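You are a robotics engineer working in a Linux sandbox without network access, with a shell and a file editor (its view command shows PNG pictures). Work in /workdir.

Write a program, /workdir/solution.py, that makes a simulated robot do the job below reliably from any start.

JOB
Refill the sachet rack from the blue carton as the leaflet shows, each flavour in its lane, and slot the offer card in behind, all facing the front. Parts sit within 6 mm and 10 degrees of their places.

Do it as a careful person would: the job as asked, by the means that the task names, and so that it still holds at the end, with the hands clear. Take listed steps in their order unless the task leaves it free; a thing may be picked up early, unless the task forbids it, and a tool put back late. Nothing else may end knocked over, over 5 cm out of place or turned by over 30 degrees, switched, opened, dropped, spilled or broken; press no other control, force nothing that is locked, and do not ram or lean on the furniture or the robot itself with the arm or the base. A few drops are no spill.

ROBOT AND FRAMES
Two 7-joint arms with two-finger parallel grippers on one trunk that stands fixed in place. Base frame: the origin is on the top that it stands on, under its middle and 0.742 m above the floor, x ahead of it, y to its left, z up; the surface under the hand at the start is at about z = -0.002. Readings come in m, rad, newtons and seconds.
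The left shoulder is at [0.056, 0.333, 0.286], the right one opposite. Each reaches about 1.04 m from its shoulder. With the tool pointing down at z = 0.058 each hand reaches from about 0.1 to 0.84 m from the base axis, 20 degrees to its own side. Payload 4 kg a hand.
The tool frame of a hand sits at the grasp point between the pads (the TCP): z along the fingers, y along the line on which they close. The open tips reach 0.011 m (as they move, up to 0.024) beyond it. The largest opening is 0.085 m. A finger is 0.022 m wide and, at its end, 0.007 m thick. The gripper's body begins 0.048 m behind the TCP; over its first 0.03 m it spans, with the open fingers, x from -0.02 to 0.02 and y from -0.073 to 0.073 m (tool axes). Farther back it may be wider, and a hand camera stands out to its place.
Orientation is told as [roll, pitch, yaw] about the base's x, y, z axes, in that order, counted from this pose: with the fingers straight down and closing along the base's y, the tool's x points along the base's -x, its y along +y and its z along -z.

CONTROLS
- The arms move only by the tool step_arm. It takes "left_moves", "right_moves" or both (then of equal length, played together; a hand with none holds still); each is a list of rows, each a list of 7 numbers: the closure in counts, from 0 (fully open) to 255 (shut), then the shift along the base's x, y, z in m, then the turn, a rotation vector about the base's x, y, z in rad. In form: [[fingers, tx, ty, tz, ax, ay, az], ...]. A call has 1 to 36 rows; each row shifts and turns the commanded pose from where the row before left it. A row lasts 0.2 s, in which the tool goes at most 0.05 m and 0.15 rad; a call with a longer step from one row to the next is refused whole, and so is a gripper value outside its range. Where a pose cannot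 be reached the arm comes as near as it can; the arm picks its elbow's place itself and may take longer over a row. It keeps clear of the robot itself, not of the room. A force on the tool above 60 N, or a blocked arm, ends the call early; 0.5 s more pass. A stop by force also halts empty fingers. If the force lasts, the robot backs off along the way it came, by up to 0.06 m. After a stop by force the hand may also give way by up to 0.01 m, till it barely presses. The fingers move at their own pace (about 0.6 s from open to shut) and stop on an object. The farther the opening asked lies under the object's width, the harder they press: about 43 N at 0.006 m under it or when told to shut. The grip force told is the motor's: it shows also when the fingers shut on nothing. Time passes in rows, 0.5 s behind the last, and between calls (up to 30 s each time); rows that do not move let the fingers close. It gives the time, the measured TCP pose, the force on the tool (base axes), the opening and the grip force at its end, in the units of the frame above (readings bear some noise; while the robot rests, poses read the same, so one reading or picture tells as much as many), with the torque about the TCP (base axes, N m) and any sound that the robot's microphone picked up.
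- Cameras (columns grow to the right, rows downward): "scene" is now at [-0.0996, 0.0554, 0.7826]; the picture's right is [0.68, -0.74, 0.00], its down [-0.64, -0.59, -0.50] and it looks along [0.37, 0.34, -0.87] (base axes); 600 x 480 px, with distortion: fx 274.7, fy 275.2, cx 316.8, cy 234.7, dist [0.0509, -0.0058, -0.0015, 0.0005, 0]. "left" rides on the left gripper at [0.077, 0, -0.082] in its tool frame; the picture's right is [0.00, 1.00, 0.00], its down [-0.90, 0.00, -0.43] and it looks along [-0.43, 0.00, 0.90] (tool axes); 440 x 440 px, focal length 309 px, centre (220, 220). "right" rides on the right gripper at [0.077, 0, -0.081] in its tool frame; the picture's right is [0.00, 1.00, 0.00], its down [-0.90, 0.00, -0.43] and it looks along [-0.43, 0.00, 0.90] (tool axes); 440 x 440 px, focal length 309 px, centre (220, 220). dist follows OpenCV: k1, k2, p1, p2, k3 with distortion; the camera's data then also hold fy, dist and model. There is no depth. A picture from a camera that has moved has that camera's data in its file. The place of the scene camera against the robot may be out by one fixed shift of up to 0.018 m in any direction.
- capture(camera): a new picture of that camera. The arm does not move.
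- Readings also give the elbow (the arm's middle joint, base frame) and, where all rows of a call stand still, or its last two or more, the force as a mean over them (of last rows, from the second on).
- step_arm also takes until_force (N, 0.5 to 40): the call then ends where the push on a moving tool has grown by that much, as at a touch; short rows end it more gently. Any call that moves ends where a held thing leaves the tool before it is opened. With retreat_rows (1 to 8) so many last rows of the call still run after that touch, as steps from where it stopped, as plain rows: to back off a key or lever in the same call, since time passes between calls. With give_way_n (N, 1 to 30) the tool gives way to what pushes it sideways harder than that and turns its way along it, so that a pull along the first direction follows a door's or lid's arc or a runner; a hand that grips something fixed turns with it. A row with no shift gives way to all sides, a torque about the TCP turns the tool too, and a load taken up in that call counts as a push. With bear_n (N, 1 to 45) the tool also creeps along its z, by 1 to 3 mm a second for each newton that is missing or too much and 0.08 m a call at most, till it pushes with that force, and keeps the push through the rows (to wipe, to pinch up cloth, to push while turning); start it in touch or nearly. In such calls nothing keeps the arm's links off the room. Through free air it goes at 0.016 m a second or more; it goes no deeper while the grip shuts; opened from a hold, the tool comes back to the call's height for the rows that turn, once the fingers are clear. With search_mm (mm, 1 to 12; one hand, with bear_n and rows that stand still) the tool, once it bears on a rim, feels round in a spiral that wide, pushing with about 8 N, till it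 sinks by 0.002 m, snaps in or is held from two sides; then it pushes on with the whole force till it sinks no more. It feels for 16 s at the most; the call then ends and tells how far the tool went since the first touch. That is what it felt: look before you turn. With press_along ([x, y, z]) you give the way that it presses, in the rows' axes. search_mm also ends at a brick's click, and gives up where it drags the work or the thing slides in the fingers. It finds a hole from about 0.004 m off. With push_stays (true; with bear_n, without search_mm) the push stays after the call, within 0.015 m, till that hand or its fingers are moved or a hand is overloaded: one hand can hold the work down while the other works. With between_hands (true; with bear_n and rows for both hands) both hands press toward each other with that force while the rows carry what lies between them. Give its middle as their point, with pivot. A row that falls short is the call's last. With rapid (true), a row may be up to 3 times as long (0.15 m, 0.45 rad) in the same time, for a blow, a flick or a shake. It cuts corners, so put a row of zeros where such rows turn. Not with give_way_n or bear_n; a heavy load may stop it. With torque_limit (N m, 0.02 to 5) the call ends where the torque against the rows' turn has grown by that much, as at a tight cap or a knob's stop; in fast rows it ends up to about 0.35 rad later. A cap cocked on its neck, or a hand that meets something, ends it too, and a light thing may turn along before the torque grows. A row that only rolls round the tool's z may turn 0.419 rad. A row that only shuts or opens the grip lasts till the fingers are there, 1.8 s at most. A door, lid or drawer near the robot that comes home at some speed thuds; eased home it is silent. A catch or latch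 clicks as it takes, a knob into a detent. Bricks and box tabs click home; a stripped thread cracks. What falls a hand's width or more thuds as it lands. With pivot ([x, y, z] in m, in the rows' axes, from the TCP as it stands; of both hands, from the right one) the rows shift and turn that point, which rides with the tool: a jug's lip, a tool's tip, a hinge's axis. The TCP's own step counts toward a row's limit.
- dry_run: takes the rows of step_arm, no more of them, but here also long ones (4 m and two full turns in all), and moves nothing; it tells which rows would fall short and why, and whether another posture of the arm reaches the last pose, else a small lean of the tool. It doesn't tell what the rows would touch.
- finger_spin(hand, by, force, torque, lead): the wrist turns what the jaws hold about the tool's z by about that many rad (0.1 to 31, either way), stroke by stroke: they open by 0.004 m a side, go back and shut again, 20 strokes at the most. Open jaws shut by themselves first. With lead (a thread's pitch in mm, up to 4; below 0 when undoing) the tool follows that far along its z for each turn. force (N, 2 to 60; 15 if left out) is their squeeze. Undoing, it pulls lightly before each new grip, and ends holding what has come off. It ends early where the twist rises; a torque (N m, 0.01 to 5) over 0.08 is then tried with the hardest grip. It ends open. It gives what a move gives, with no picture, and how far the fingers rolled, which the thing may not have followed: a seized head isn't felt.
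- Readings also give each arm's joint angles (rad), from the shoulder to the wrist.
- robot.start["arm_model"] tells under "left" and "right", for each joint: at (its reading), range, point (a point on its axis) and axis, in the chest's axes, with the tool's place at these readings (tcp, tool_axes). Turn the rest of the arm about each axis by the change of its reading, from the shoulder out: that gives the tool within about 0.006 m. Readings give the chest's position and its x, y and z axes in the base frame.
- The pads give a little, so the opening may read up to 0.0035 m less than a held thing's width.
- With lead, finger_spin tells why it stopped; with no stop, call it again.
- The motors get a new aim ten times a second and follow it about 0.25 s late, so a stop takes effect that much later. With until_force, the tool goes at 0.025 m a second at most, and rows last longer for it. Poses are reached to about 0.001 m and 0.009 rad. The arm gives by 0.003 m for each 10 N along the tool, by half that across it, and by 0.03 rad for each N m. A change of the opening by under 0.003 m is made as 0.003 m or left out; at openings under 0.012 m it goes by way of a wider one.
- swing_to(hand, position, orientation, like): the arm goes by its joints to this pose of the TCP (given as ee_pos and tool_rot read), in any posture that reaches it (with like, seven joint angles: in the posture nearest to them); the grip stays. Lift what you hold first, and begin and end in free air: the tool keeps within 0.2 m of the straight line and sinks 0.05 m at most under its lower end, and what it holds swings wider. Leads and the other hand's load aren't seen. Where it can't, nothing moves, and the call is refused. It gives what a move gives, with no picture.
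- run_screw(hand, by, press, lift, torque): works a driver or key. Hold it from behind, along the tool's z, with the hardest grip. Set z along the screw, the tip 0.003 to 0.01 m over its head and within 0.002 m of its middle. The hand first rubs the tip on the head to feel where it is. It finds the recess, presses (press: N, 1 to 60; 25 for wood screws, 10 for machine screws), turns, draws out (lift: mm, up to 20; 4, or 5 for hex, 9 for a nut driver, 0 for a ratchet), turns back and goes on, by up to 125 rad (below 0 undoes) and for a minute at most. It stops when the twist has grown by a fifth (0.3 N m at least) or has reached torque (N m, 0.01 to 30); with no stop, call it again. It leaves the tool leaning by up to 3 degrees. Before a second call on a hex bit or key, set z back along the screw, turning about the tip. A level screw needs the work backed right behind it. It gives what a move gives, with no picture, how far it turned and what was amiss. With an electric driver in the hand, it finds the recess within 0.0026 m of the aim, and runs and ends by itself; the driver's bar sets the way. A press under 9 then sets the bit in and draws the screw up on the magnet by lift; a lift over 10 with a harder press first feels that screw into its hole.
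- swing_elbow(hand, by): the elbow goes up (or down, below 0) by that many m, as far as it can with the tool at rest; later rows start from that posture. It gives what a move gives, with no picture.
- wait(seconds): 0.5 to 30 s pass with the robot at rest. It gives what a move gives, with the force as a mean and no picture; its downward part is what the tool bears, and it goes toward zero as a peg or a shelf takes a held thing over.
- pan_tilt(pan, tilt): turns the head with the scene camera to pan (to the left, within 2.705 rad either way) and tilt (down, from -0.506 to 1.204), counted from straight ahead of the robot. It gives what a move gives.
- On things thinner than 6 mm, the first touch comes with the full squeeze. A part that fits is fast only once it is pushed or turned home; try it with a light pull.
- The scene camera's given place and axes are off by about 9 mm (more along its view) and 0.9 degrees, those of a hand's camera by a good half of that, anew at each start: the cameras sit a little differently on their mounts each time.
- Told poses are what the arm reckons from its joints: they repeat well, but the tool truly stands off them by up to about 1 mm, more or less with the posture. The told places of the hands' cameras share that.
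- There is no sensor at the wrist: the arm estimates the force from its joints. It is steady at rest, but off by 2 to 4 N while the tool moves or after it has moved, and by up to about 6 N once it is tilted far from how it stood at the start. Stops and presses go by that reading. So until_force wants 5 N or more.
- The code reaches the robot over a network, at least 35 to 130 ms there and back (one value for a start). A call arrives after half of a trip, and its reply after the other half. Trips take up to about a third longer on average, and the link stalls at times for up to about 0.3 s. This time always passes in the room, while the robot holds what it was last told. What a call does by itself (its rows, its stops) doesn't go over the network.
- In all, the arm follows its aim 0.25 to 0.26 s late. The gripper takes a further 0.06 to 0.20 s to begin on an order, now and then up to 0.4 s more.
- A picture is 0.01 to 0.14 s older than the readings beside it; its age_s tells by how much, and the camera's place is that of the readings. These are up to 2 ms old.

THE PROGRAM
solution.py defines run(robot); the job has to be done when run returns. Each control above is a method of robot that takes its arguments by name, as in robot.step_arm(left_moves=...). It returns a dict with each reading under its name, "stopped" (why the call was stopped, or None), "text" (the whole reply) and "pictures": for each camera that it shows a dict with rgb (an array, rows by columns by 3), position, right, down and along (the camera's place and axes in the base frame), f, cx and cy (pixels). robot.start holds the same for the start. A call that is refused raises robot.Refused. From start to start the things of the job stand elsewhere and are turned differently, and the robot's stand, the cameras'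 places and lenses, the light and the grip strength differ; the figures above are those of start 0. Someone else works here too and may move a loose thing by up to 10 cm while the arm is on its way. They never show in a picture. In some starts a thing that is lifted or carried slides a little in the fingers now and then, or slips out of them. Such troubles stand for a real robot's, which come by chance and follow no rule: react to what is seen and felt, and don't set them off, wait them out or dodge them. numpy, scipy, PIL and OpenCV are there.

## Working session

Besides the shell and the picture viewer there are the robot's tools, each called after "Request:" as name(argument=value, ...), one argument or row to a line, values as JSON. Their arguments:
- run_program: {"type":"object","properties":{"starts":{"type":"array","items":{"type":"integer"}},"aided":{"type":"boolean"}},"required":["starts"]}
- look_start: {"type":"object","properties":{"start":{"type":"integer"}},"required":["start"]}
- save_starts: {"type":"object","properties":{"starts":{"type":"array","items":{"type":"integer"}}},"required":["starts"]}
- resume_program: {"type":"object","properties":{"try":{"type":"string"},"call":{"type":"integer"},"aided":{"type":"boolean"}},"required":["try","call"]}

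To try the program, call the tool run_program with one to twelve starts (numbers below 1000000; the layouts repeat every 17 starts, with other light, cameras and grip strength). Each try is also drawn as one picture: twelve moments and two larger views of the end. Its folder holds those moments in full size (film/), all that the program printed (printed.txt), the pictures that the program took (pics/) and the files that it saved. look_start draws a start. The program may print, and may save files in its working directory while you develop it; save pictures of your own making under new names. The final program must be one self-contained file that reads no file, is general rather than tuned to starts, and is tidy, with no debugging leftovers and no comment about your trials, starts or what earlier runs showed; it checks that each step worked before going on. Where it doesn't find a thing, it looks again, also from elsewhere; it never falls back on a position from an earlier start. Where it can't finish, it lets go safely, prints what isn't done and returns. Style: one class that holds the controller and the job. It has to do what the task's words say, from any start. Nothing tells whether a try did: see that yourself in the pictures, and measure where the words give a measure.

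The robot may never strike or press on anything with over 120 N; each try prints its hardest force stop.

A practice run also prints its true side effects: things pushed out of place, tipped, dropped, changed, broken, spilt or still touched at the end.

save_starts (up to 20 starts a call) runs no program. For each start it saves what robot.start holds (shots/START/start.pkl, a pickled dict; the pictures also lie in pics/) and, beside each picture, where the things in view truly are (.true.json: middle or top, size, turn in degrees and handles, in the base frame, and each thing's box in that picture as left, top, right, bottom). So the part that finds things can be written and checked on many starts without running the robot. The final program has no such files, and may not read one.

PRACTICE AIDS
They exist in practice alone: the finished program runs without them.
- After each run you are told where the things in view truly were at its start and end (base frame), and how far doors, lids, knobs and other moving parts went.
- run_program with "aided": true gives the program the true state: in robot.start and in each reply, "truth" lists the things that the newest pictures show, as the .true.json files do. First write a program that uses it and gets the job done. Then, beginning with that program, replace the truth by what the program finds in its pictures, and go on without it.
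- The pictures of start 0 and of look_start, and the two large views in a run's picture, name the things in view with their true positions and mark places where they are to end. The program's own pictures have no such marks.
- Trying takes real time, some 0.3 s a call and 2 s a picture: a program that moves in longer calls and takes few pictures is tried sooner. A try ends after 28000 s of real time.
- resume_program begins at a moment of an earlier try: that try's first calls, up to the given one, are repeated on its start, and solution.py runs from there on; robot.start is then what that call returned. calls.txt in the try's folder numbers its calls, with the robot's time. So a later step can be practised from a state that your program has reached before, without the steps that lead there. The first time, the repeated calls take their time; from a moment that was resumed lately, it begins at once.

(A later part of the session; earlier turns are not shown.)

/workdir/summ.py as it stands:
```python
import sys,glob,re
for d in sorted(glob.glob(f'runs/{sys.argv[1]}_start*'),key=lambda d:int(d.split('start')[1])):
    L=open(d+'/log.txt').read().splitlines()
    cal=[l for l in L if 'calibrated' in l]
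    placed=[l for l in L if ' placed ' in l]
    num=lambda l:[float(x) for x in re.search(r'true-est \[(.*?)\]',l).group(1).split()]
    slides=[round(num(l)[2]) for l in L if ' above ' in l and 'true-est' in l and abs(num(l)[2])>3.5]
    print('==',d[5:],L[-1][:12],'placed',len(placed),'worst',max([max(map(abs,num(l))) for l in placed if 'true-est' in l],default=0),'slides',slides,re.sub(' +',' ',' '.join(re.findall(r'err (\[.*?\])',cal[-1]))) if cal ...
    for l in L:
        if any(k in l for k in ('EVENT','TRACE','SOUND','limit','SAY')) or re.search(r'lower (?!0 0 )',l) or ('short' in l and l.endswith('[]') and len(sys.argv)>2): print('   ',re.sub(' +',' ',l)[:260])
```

Request:
run_program(
  starts=[13,16,19,24,25,26,27,28],
  aided=true,
)

```text
start 13: the program ran to its end; ended at 3 s after 2 calls; force stops 0; side effects: none; picture: runs/011_start13/film.png
truly, at the start (base frame, m): sachet rack middle [0.394, 0.296, 0.055], turned -139.0 degrees; corn cracker sachet middle [0.567, 0.601, 0.059], turned -147.0 degrees; lime biscuit sachet middle [0.495, 0.554, 0.059], turned -147.0 degrees; sea salt cracker sachet middle [0.589, 0.568, 0.059], turned 33.0 degrees; lime biscuit sachet middle [0.61, 0.534, 0.059], turned -147.0 degrees; corn cracker sachet middle [0.538, 0.487, 0.059], turned 33.0 degrees; sea salt cracker sachet middle [0.56, 0.454, 0.059], turned -147.0 degrees; sea salt cracker sachet middle [0.654, 0.467, 0.059], turned -147.0 degrees; corn cracker sachet middle [0.582, 0.42, 0.059], turned -147.0 degrees; lime biscuit sachet middle [0.676, 0.434, 0.059], turned 33.0 degrees; offer card middle [0.136, 0.183, 0.1], turned -158.0 degrees; plum cracker sachet middle [0.517, 0.521, 0.059], turned -147.0 degrees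; sachet rack leaflet middle [0.555, 0.076, 0.126], turned -147.0 degrees; blue refill carton middle [0.585, 0.494, 0.025], turned -147.0 degrees; plum cracker sachet middle [0.632, 0.501, 0.059], turned -147.0 degrees; card holder middle [0.136, 0.184, 0.009], turned -158.0 degrees
truly, at the end (base frame, m): sachet rack middle [0.394, 0.296, 0.055], turned -139.0 degrees; corn cracker sachet middle [0.567, 0.601, 0.059], turned -147.0 degrees; lime biscuit sachet middle [0.495, 0.554, 0.059], turned -147.0 degrees; sea salt cracker sachet middle [0.589, 0.568, 0.059], turned 33.0 degrees; lime biscuit sachet middle [0.61, 0.534, 0.059], turned -147.0 degrees; corn cracker sachet middle [0.538, 0.487, 0.059], turned 33.0 degrees; sea salt cracker sachet middle [0.56, 0.454, 0.059], turned -147.0 degrees; sea salt cracker sachet middle [0.654, 0.467, 0.059], turned -147.0 degrees; corn cracker sachet middle [0.582, 0.42, 0.059], turned -147.0 degrees; lime biscuit sachet middle [0.676, 0.434, 0.059], turned 33.0 degrees; offer card middle [0.136, 0.183, 0.1], turned -158.0 degrees; plum cracker sachet middle [0.517, 0.521, 0.059], turned -147.0 degrees; blue refill carton middle [0.585, 0.494, 0.025], turned -147.0 degrees; plum cracker sachet middle [0.632, 0.501, 0.059], turned -147.0 degrees

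start 16: the program ran to its end; ended at 3 s after 2 calls; force stops 0; side effects: none; picture: runs/011_start16/film.png
truly, at the start (base frame, m): sachet rack middle [0.303, 0.397, 0.055], turned -117.0 degrees; corn cracker sachet middle [0.398, 0.716, 0.06], turned -127.0 degrees; lime biscuit sachet middle [0.346, 0.648, 0.06], turned -127.0 degrees; sea salt cracker sachet middle [0.43, 0.692, 0.06], turned 53.0 degrees; lime biscuit sachet middle [0.462, 0.668, 0.06], turned -127.0 degrees; corn cracker sachet middle [0.41, 0.599, 0.06], turned 53.0 degrees; sea salt cracker sachet middle [0.442, 0.575, 0.06], turned -127.0 degrees; sea salt cracker sachet middle [0.526, 0.619, 0.06], turned -127.0 degrees; corn cracker sachet middle [0.474, 0.551, 0.06], turned -127.0 degrees; lime biscuit sachet middle [0.558, 0.595, 0.06], turned 53.0 degrees; offer card middle [0.128, 0.161, 0.1], turned -123.0 degrees; plum cracker sachet middle [0.378, 0.623, 0.06], turned -127.0 degrees; card holder middle [0.126, 0.162, 0.009], turned -123.0 degrees; sachet rack leaflet middle [0.651, 0.259, 0.127], turned -141.0 degrees; blue refill carton middle [0.452, 0.621, 0.025], turned -127.0 degrees; plum cracker sachet middle [0.494, 0.644, 0.06], turned -127.0 degrees
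truly, at the end (base frame, m): sachet rack middle [0.303, 0.397, 0.055], turned -117.0 degrees; corn cracker sachet middle [0.398, 0.716, 0.06], turned -127.0 degrees; lime biscuit sachet middle [0.346, 0.648, 0.06], turned -127.0 degrees; sea salt cracker sachet middle [0.43, 0.692, 0.06], turned 53.0 degrees; lime biscuit sachet middle [0.462, 0.668, 0.06], turned -127.0 degrees; corn cracker sachet middle [0.41, 0.599, 0.06], turned 53.0 degrees; sea salt cracker sachet middle [0.442, 0.575, 0.06], turned -127.0 degrees; sea salt cracker sachet middle [0.526, 0.619, 0.06], turned -127.0 degrees; corn cracker sachet middle [0.474, 0.551, 0.06], turned -127.0 degrees; lime biscuit sachet middle [0.558, 0.595, 0.06], turned 53.0 degrees; offer card middle [0.128, 0.161, 0.1], turned -123.0 degrees; plum cracker sachet middle [0.378, 0.623, 0.06], turned -127.0 degrees; blue refill carton middle [0.452, 0.621, 0.025], turned -127.0 degrees; plum cracker sachet middle [0.494, 0.644, 0.06], turned -127.0 degrees

start 19: the program ran to its end; ended at 3 s after 2 calls; force stops 0; side effects: none; picture: runs/011_start19/film.png
truly, at the start (base frame, m): sachet rack middle [0.349, 0.399, 0.057], turned -125.0 degrees; corn cracker sachet middle [0.403, 0.746, 0.061], turned -126.0 degrees; lime biscuit sachet middle [0.352, 0.677, 0.061], turned -126.0 degrees; sea salt cracker sachet middle [0.435, 0.723, 0.061], turned 54.0 degrees; lime biscuit sachet middle [0.467, 0.699, 0.061], turned -126.0 degrees; corn cracker sachet middle [0.416, 0.63, 0.061], turned 54.0 degrees; sea salt cracker sachet middle [0.449, 0.606, 0.061], turned -126.0 degrees; sea salt cracker sachet middle [0.532, 0.651, 0.061], turned -126.0 degrees; corn cracker sachet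 middle [0.481, 0.582, 0.061], turned -126.0 degrees; lime biscuit sachet middle [0.564, 0.628, 0.061], turned 54.0 degrees; offer card middle [0.183, 0.166, 0.102], turned -110.0 degrees; plum cracker sachet middle [0.384, 0.653, 0.061], turned -126.0 degrees; plum cracker sachet middle [0.5, 0.675, 0.061], turned -126.0 degrees; blue refill carton middle [0.458, 0.652, 0.027], turned -126.0 degrees; sachet rack leaflet middle [0.58, 0.178, 0.128], turned -120.0 degrees; card holder middle [0.181, 0.166, 0.011], turned -110.0 degrees
truly, at the end (base frame, m): sachet rack middle [0.349, 0.399, 0.057], turned -125.0 degrees; corn cracker sachet middle [0.403, 0.746, 0.061], turned -126.0 degrees; lime biscuit sachet middle [0.352, 0.677, 0.061], turned -126.0 degrees; sea salt cracker sachet middle [0.435, 0.723, 0.061], turned 54.0 degrees; lime biscuit sachet middle [0.467, 0.699, 0.061], turned -126.0 degrees; corn cracker sachet middle [0.416, 0.63, 0.061], turned 54.0 degrees; sea salt cracker sachet middle [0.449, 0.606, 0.061], turned -126.0 degrees; sea salt cracker sachet middle [0.532, 0.651, 0.061], turned -126.0 degrees; corn cracker sachet middle [0.481, 0.582, 0.061], turned -126.0 degrees; lime biscuit sachet middle [0.564, 0.628, 0.061], turned 54.0 degrees; offer card middle [0.183, 0.166, 0.102], turned -110.0 degrees; plum cracker sachet middle [0.384, 0.653, 0.061], turned -126.0 degrees; plum cracker sachet middle [0.5, 0.675, 0.061], turned -126.0 degrees; blue refill carton middle [0.458, 0.652, 0.027], turned -126.0 degrees

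start 24: the program ran to its end; ended at 2 s after 2 calls; force stops 0; side effects: none; picture: runs/011_start24/film.png
truly, at the start (base frame, m): sachet rack middle [0.304, 0.375, 0.057], turned -117.0 degrees; corn cracker sachet middle [0.362, 0.742, 0.061], turned -122.0 degrees; lime biscuit sachet middle [0.316, 0.67, 0.061], turned -122.0 degrees; sea salt cracker sachet middle [0.395, 0.721, 0.061], turned 58.0 degrees; lime biscuit sachet middle [0.429, 0.7, 0.061], turned -122.0 degrees; corn cracker sachet middle [0.383, 0.627, 0.061], turned 58.0 degrees; sea salt cracker sachet middle [0.417, 0.606, 0.061], turned -122.0 degrees; sea salt cracker sachet middle [0.497, 0.657, 0.061], turned -122.0 degrees; corn cracker sachet middle [0.451, 0.584, 0.061], turned -122.0 degrees; lime biscuit sachet middle [0.531, 0.635, 0.061], turned 58.0 degrees; offer card middle [0.13, 0.157, 0.102], turned -136.0 degrees; plum cracker sachet middle [0.349, 0.648, 0.061], turned -122.0 degrees; sachet rack leaflet middle [0.525, 0.179, 0.128], turned -124.0 degrees; plum cracker sachet middle [0.463, 0.678, 0.061], turned -122.0 degrees; blue refill carton middle [0.423, 0.653, 0.027], turned -122.0 degrees; card holder middle [0.128, 0.159, 0.011], turned -136.0 degrees
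truly, at the end (base frame, m): sachet rack middle [0.304, 0.375, 0.057], turned -117.0 degrees; corn cracker sachet middle [0.362, 0.742, 0.061], turned -122.0 degrees; lime biscuit sachet middle [0.316, 0.67, 0.061], turned -122.0 degrees; sea salt cracker sachet middle [0.395, 0.721, 0.061], turned 58.0 degrees; lime biscuit sachet middle [0.429, 0.7, 0.061], turned -122.0 degrees; corn cracker sachet middle [0.383, 0.627, 0.061], turned 58.0 degrees; sea salt cracker sachet middle [0.417, 0.606, 0.061], turned -122.0 degrees; sea salt cracker sachet middle [0.497, 0.657, 0.061], turned -122.0 degrees; corn cracker sachet middle [0.451, 0.584, 0.061], turned -122.0 degrees; lime biscuit sachet middle [0.531, 0.635, 0.061], turned 58.0 degrees; offer card middle [0.13, 0.157, 0.102], turned -136.0 degrees; plum cracker sachet middle [0.349, 0.648, 0.061], turned -122.0 degrees; plum cracker sachet middle [0.463, 0.678, 0.061], turned -122.0 degrees; blue refill carton middle [0.423, 0.653, 0.027], turned -122.0 degrees

start 25: the program ran to its end; ended at 3 s after 2 calls; force stops 0; side effects: none; picture: runs/011_start25/film.png
truly, at the start (base frame, m): sachet rack middle [0.326, 0.389, 0.056], turned -152.0 degrees; corn cracker sachet middle [0.398, 0.732, 0.06], turned -127.0 degrees; lime biscuit sachet middle [0.346, 0.664, 0.06], turned -127.0 degrees; sea salt cracker sachet middle [0.429, 0.708, 0.06], turned 53.0 degrees; lime biscuit sachet middle [0.461, 0.684, 0.06], turned -127.0 degrees; corn cracker sachet middle [0.409, 0.615, 0.06], turned 53.0 degrees; sea salt cracker sachet middle [0.441, 0.591, 0.06], turned -127.0 degrees; sea salt cracker sachet middle [0.525, 0.635, 0.06], turned -127.0 degrees; corn cracker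 sachet middle [0.473, 0.567, 0.06], turned -127.0 degrees; lime biscuit sachet middle [0.557, 0.611, 0.06], turned 53.0 degrees; offer card middle [0.14, 0.148, 0.101], turned -137.0 degrees; sachet rack leaflet middle [0.567, 0.141, 0.127], turned -147.0 degrees; plum cracker sachet middle [0.377, 0.639, 0.06], turned -127.0 degrees; plum cracker sachet middle [0.493, 0.659, 0.06], turned -127.0 degrees; card holder middle [0.138, 0.15, 0.01], turned -137.0 degrees; blue refill carton middle [0.451, 0.637, 0.026], turned -127.0 degrees
truly, at the end (base frame, m): sachet rack middle [0.326, 0.389, 0.056], turned -152.0 degrees; corn cracker sachet middle [0.398, 0.732, 0.06], turned -127.0 degrees; lime biscuit sachet middle [0.346, 0.664, 0.06], turned -127.0 degrees; sea salt cracker sachet middle [0.429, 0.708, 0.06], turned 53.0 degrees; lime biscuit sachet middle [0.461, 0.684, 0.06], turned -127.0 degrees; corn cracker sachet middle [0.409, 0.615, 0.06], turned 53.0 degrees; sea salt cracker sachet middle [0.441, 0.591, 0.06], turned -127.0 degrees; sea salt cracker sachet middle [0.525, 0.635, 0.06], turned -127.0 degrees; corn cracker sachet middle [0.473, 0.567, 0.06], turned -127.0 degrees; lime biscuit sachet middle [0.557, 0.611, 0.06], turned 53.0 degrees; offer card middle [0.14, 0.148, 0.101], turned -137.0 degrees; plum cracker sachet middle [0.377, 0.639, 0.06], turned -127.0 degrees; plum cracker sachet middle [0.493, 0.659, 0.06], turned -127.0 degrees; blue refill carton middle [0.451, 0.637, 0.026], turned -127.0 degrees

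start 26: the program ran to its end; ended at 3 s after 2 calls; force stops 0; side effects: none; picture: runs/011_start26/film.png
truly, at the start (base frame, m): sachet rack middle [0.267, 0.464, 0.059], turned -133.0 degrees; lime biscuit sachet middle [0.318, 0.721, 0.063], turned -126.0 degrees; sea salt cracker sachet middle [0.401, 0.767, 0.063], turned 54.0 degrees; lime biscuit sachet middle [0.433, 0.743, 0.063], turned -126.0 degrees; corn cracker sachet middle [0.382, 0.674, 0.063], turned 54.0 degrees; sea salt cracker sachet middle [0.415, 0.65, 0.063], turned -126.0 degrees; sea salt cracker sachet middle [0.498, 0.696, 0.063], turned -126.0 degrees; corn cracker sachet middle [0.447, 0.627, 0.063], turned -126.0 degrees; lime biscuit sachet middle [0.53, 0.672, 0.063], turned 54.0 degrees; offer card middle [0.116, 0.233, 0.104], turned -124.0 degrees; sachet rack leaflet middle [0.575, 0.245, 0.13], turned -128.0 degrees; plum cracker sachet middle [0.35, 0.698, 0.063], turned -126.0 degrees; plum cracker sachet middle [0.466, 0.72, 0.063], turned -126.0 degrees; blue refill carton middle [0.424, 0.697, 0.029], turned -126.0 degrees; card holder middle [0.115, 0.234, 0.013], turned -124.0 degrees
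truly, at the end (base frame, m): sachet rack middle [0.267, 0.464, 0.059], turned -133.0 degrees; lime biscuit sachet middle [0.318, 0.721, 0.063], turned -126.0 degrees; sea salt cracker sachet middle [0.401, 0.767, 0.063], turned 54.0 degrees; lime biscuit sachet middle [0.433, 0.743, 0.063], turned -126.0 degrees; corn cracker sachet middle [0.382, 0.674, 0.063], turned 54.0 degrees; sea salt cracker sachet middle [0.415, 0.65, 0.063], turned -126.0 degrees; sea salt cracker sachet middle [0.498, 0.696, 0.063], turned -126.0 degrees; corn cracker sachet middle [0.447, 0.627, 0.063], turned -126.0 degrees; lime biscuit sachet middle [0.53, 0.672, 0.063], turned 54.0 degrees; offer card middle [0.116, 0.233, 0.104], turned -124.0 degrees; plum cracker sachet middle [0.35, 0.698, 0.063], turned -126.0 degrees; plum cracker sachet middle [0.466, 0.72, 0.063], turned -126.0 degrees; blue refill carton middle [0.424, 0.697, 0.029], turned -126.0 degrees; sachet rack leaflet middle [0.575, 0.245, 0.13], turned -128.0 degrees

start 27: the program ran to its end; ended at 3 s after 2 calls; force stops 0; side effects: none; picture: runs/011_start27/film.png
truly, at the start (base frame, m): sachet rack middle [0.429, 0.332, 0.06], turned -155.0 degrees; corn cracker sachet middle [0.584, 0.634, 0.064], turned -147.0 degrees; lime biscuit sachet middle [0.512, 0.587, 0.064], turned -147.0 degrees; sea salt cracker sachet middle [0.606, 0.601, 0.064], turned 33.0 degrees; lime biscuit sachet middle [0.628, 0.567, 0.064], turned -147.0 degrees; corn cracker sachet middle [0.556, 0.52, 0.064], turned 33.0 degrees; sea salt cracker sachet middle [0.578, 0.487, 0.064], turned -147.0 degrees; sea salt cracker sachet middle [0.672, 0.5, 0.064], turned -147.0 degrees; corn cracker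 sachet middle [0.6, 0.453, 0.064], turned -147.0 degrees; lime biscuit sachet middle [0.694, 0.467, 0.064], turned 33.0 degrees; offer card middle [0.123, 0.207, 0.105], turned -142.0 degrees; plum cracker sachet middle [0.534, 0.554, 0.064], turned -147.0 degrees; sachet rack leaflet middle [0.601, 0.112, 0.132], turned -129.0 degrees; blue refill carton middle [0.603, 0.527, 0.03], turned -147.0 degrees; plum cracker sachet middle [0.65, 0.534, 0.064], turned -147.0 degrees; card holder middle [0.122, 0.209, 0.014], turned -142.0 degrees
truly, at the end (base frame, m): sachet rack middle [0.429, 0.332, 0.06], turned -155.0 degrees; corn cracker sachet middle [0.584, 0.634, 0.064], turned -147.0 degrees; lime biscuit sachet middle [0.512, 0.587, 0.064], turned -147.0 degrees; sea salt cracker sachet middle [0.606, 0.601, 0.064], turned 33.0 degrees; lime biscuit sachet middle [0.628, 0.567, 0.064], turned -147.0 degrees; corn cracker sachet middle [0.556, 0.52, 0.064], turned 33.0 degrees; sea salt cracker sachet middle [0.578, 0.487, 0.064], turned -147.0 degrees; sea salt cracker sachet middle [0.672, 0.5, 0.064], turned -147.0 degrees; corn cracker sachet middle [0.6, 0.453, 0.064], turned -147.0 degrees; lime biscuit sachet middle [0.694, 0.467, 0.064], turned 33.0 degrees; offer card middle [0.123, 0.207, 0.105], turned -142.0 degrees; plum cracker sachet middle [0.534, 0.554, 0.064], turned -147.0 degrees; blue refill carton middle [0.603, 0.527, 0.03], turned -147.0 degrees; plum cracker sachet middle [0.65, 0.534, 0.064], turned -147.0 degrees

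start 28: the program ran to its end; ended at 3 s after 2 calls; force stops 0; side effects: none; picture: runs/011_start28/film.png
truly, at the start (base frame, m): sachet rack middle [0.358, 0.355, 0.053], turned -139.0 degrees; corn cracker sachet middle [0.486, 0.667, 0.058], turned -141.0 degrees; lime biscuit sachet middle [0.419, 0.613, 0.058], turned -141.0 degrees; sea salt cracker sachet middle [0.511, 0.636, 0.058], turned 39.0 degrees; lime biscuit sachet middle [0.537, 0.605, 0.058], turned -141.0 degrees; corn cracker sachet middle [0.47, 0.551, 0.058], turned 39.0 degrees; sea salt cracker sachet middle [0.495, 0.52, 0.058], turned -141.0 degrees; sea salt cracker sachet middle [0.587, 0.543, 0.058], turned -141.0 degrees; corn cracker sachet middle [0.52, 0.489, 0.058], turned -141.0 degrees; lime biscuit sachet middle [0.612, 0.512, 0.058], turned 39.0 degrees; offer card middle [0.091, 0.17, 0.098], turned -160.0 degrees; sachet rack leaflet middle [0.466, 0.054, 0.125], turned -128.0 degrees; plum cracker sachet middle [0.445, 0.582, 0.058], turned -141.0 degrees; plum cracker sachet middle [0.562, 0.574, 0.058], turned -141.0 degrees; blue refill carton middle [0.516, 0.562, 0.023], turned -141.0 degrees
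truly, at the end (base frame, m): sachet rack middle [0.358, 0.355, 0.053], turned -139.0 degrees; corn cracker sachet middle [0.486, 0.667, 0.058], turned -141.0 degrees; lime biscuit sachet middle [0.419, 0.613, 0.058], turned -141.0 degrees; sea salt cracker sachet middle [0.511, 0.636, 0.058], turned 39.0 degrees; lime biscuit sachet middle [0.537, 0.605, 0.058], turned -141.0 degrees; corn cracker sachet middle [0.47, 0.551, 0.058], turned 39.0 degrees; sea salt cracker sachet middle [0.495, 0.52, 0.058], turned -141.0 degrees; sea salt cracker sachet middle [0.587, 0.543, 0.058], turned -141.0 degrees; corn cracker sachet middle [0.52, 0.489, 0.058], turned -141.0 degrees; lime biscuit sachet middle [0.612, 0.512, 0.058], turned 39.0 degrees; offer card middle [0.091, 0.17, 0.098], turned -160.0 degrees; plum cracker sachet middle [0.445, 0.582, 0.058], turned -141.0 degrees; plum cracker sachet middle [0.562, 0.574, 0.058], turned -141.0 degrees; blue refill carton middle [0.516, 0.562, 0.023], turned -141.0 degrees; sachet rack leaflet middle [0.466, 0.054, 0.125], turned -128.0 degrees
```

```bash
cd /workdir && python3 summ.py 011 | sed 's/ cracker sachet//; s/ biscuit sachet//; s/array//'; grep elbow runs/011_start16/log.txt | cut -c1-150 | head -6
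```

```text
== 011_start13 [3 v-1] END  placed 0 worst 0 slides []  cal 0
    [3 v-1] TRACE File "solution.py", line 634, in find for view in self.search_views(likely): File "solution.py", line 626, in search_views yield self.look("scene") File "solution.py", line 960, in look state=pickle.loads(pickle.dumps({k: ({tuple(a): b for a, b i
== 011_start16 [3 v-1] END  placed 0 worst 0 slides []  cal 0
    [3 v-1] TRACE File "solution.py", line 634, in find for view in self.search_views(likely): File "solution.py", line 626, in search_views yield self.look("scene") File "solution.py", line 960, in look state=pickle.loads(pickle.dumps({k: ({tuple(a): b for a, b i
== 011_start19 [2 v-1] END  placed 0 worst 0 slides []  cal 0
    [2 v-1] TRACE File "solution.py", line 634, in find for view in self.search_views(likely): File "solution.py", line 626, in search_views yield self.look("scene") File "solution.py", line 960, in look state=pickle.loads(pickle.dumps({k: ({tuple(a): b for a, b i
== 011_start24 [2 v-1] END  placed 0 worst 0 slides []  cal 0
    [2 v-1] TRACE File "solution.py", line 634, in find for view in self.search_views(likely): File "solution.py", line 626, in search_views yield self.look("scene") File "solution.py", line 960, in look state=pickle.loads(pickle.dumps({k: ({tuple(a): b for a, b i
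== 011_start25 [3 v-1] END  placed 0 worst 0 slides []  cal 0
    [3 v-1] TRACE File "solution.py", line 634, in find for view in self.search_views(likely): File "solution.py", line 626, in search_views yield self.look("scene") File "solution.py", line 960, in look state=pickle.loads(pickle.dumps({k: ({tuple(a): b for a, b i
== 011_start26 [3 v-1] END  placed 0 worst 0 slides []  cal 0
    [3 v-1] TRACE File "solution.py", line 634, in find for view in self.search_views(likely): File "solution.py", line 626, in search_views yield self.look("scene") File "solution.py", line 960, in look state=pickle.loads(pickle.dumps({k: ({tuple(a): b for a, b i
== 011_start27 [3 v-1] END  placed 0 worst 0 slides []  cal 0
    [3 v-1] TRACE File "solution.py", line 634, in find for view in self.search_views(likely): File "solution.py", line 626, in search_views yield self.look("scene") File "solution.py", line 960, in look state=pickle.loads(pickle.dumps({k: ({tuple(a): b for a, b i
== 011_start28 [3 v-1] END  placed 0 worst 0 slides []  cal 0
    [3 v-1] TRACE File "solution.py", line 634, in find for view in self.search_views(likely): File "solution.py", line 626, in search_views yield self.look("scene") File "solution.py", line 960, in look state=pickle.loads(pickle.dumps({k: ({tuple(a): b for a, b i
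```

```bash
cd /workdir && ls && cat build.sh && cat dev.py && cat x_drop.py && cat ed.py && cat summ.py
```

```text
__pycache__
an4.py
build.sh
dev.py
e1.py
e2.py
e3.py
e4.py
ed.py
explib.py
fitgeo.py
geo.py
lib.py
mont.py
ortho.py
ortho2.py
pics
prof.py
runs
shots
solution.py
src
start0
summ.py
t1.py
t2.py
t3.py
t4.py
t5.py
t6.py
t7.py
t8.py
t9.py
v
viz.py
x.npy
x_drop.py
#!/bin/bash
# build.sh dev [extra.py] | build.sh final
cd /workdir
cat src/*.py dev.py > lib.py
if [ "$1" = final ]; then cat src/*.py | grep -v '# DEV$' > solution.py
elif [ "$1" = dev ]; then cat src/*.py dev.py $2 > solution.py; fi
python3 -m py_compile solution.py lib.py


# ================================================================ DEV wrapper (practice only)
import pickle, time, traceback
np.set_printoptions(legacy="1.25", suppress=True)


class Spy:
    def __init__(self, robot):
        self._r = robot
        self.start = robot.start
        self.Refused = robot.Refused
        self.truth = list(robot.start.get("truth") or [])
        self.known = {}
        self.notes = []
        self._note(robot.start)

    def _note(self, reply):
        if reply.get("truth") is not None:
            self.truth = reply["truth"]
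            for t in self.truth:
                o = self.known.get(t["name"])
                if o and not t["name"].endswith(("sachet", "offer card")) and "yaw" in t and (
                        norm(np.subtract(o["centre"], t["centre"])) > .002 or abs(o["yaw"] - t["yaw"]) > 1):
                    self.notes.append(f"EVENT moved {t['name']} {o['centre']} {o['yaw']} -> {t['centre']} {t['yaw']}")
                self.known[t["name"]] = t

    def __getattr__(self, name):
        f = getattr(self._r, name)

        def call(**k):
            reply = f(**k)
            self._note(reply)
            if name != "dry_run" and reply.get("stopped"):
                self.notes.append(f"STOP {reply['stopped'][:60]} F {reply.get('left_force')}")
            if "sound" in reply.get("text", "") or "heard" in reply.get("text", ""):
                self.notes.append("SOUND " + " | ".join(l for l in reply["text"].splitlines() if "sound" in l or "heard" in l)[:150])
            return reply
        return call


TRUE_NAMES = {"rack": "sachet rack", "carton": "blue refill carton", "holder": "card holder", "card": "offer card"}


class Dev(RackFiller):
    def __init__(self, robot):
        self.views = []
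        super().__init__(Spy(robot))

    def log(self, *a):
        with open("log.txt", "a") as f:
            for note in self.robot.notes:
                print("   ", note, file=f)
            self.robot.notes = []
            print(f"[{self.reading['time']:.0f} v{len(self.views) - 1}]", *a, file=f)

    def check(self, name, pose):
        t = self.robot.known.get(TRUE_NAMES[name])
        if not t:
            return ""
        c = np.array(t["centre"])
        if name != "card":
            c[2] = t["foot_top_z"][0]
        e = np.degrees(wrap(2 * (np.arctan2(pose[1, 0], pose[0, 0]) - np.radians(t["yaw"]))) / 2)
        return f"err {np.round(-apply(inv(pose), c) * 1e3, 1)} yaw {e:.2f}"

    def check_loose(self, pose):
        T = [t for t in self.robot.truth if t["name"].endswith(("sachet", "offer card"))]
        if not T:
            return ""
        t = min(T, key=lambda t: norm(t["centre"] - pose[:3, 3]))
        e = np.degrees(wrap(np.radians(t["yaw"]) - np.arctan2(pose[1, 0], pose[0, 0])))
        return f"{t['name'][:4]} true-est {np.round(apply(inv(pose), t['centre']) * 1e3, 1)} yaw {e:.1f} tilt {t['tilt']}"

    def check_held(self):
        return self.check_loose(self.tool() @ self.held[0]) if self.held else ""

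    def look(self, *a, **k):
        view = super().look(*a, **k)
        self.views.append(dict(vars(view), rgb=view.rgb.astype(np.float16), truth=self.robot.truth, tool=self.tool(),
                               width=self.reading["left_gripper_width"],
                               state=pickle.loads(pickle.dumps({k: ({tuple(a): b for a, b in v.items()} if k == "standing" else v) for k, v in vars(self).items() if k not in ("robot", "views", "reading")}))))
        return view


def run(robot):
    dev = Dev(robot)
    try:
        EXPERIMENT(dev) if "EXPERIMENT" in globals() else dev.run()
    except Exception:
        dev.log("TRACE", *[l.strip() for l in traceback.format_exc().splitlines() if "^" not in l and "~" not in l][-7:])
    dev.log("END cpu", round(time.process_time(), 1))
    with open("views.pkl", "wb") as f:
        pickle.dump(dev.views, f)


def with_drops(dev, count=3, among=9, card=False):
    """Practice only: lets go of the held thing at a random moment of some carries."""
    rng = np.random.default_rng(int(abs(np.sum(dev.robot.start["pictures"]["scene"]["rgb"], dtype=np.int64))) % 99991)
    plan = {9} if card else {int(rng.integers(3)) * 3 + lane for lane in rng.permutation(3)[:count]}
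    state = dict(n=-1, held=None)
    real = dev.move

    def move(*goals, **k):
        if dev.held is not None and dev.held is not state["held"]:
            state["held"] = dev.held
            state["n"] = sum(s.thing == "rack" for s in dev.standing) if hasattr(dev, "stray") else state["n"] + 1
        if dev.held is not None and len(goals) >= 3 and state["n"] in plan:
            plan.discard(state["n"])
            rows = dev.rows(dev.path(goals, "left", k.get("step", 0.04)), "left")
            rows = rows[:int(rng.integers(3, len(rows) + 1))]
            for row in rows[-3:]:
                row[0] = 180
            rows += [[rows[0][0] if len(rows) > 3 else 227, 0, 0, 0, 0, 0, 0]] * 3
            for i in range(0, len(rows), 36):
                dev.reading = dev.robot.step_arm(left_moves=rows[i:i + 36])
            dev.aim["left"] = dev.tool()
            return False
        return real(*goals, **k)
    dev.move = move


def EXPERIMENT(dev):
    with_drops(dev)
    dev.run()
def sub(p,*pairs):
    s=open(p).read()
    for a,b in pairs:
        if isinstance(a,tuple):
            i=s.index(a[0]); j=s.index(a[1],i) if a[1] else len(s); s=s[:i]+b+s[j:]
        else:
            assert a in s,(p,a); s=s.replace(a,b)
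    open(p,'w').write(s)
import sys,glob,re
for d in sorted(glob.glob(f'runs/{sys.argv[1]}_start*'),key=lambda d:int(d.split('start')[1])):
    L=open(d+'/log.txt').read().splitlines()
    cal=[l for l in L if 'calibrated' in l]
    placed=[l for l in L if ' placed ' in l]
    num=lambda l:[float(x) for x in re.search(r'true-est \[(.*?)\]',l).group(1).split()]
    slides=[round(num(l)[2]) for l in L if ' above ' in l and 'true-est' in l and abs(num(l)[2])>3.5]
    print('==',d[5:],L[-1][:12],'placed',len(placed),'worst',max([max(map(abs,num(l))) for l in placed if 'true-est' in l],default=0),'slides',slides,re.sub(' +',' ',' '.join(re.findall(r'err (\[.*?\])',cal[-1]))) if cal else '', 'cal',len(cal))
    for l in L:
        if any(k in l for k in ('EVENT','TRACE','SOUND','limit','SAY')) or re.search(r'lower (?!0 0 )',l) or ('short' in l and l.endswith('[]') and len(sys.argv)>2): print('   ',re.sub(' +',' ',l)[:260])
```

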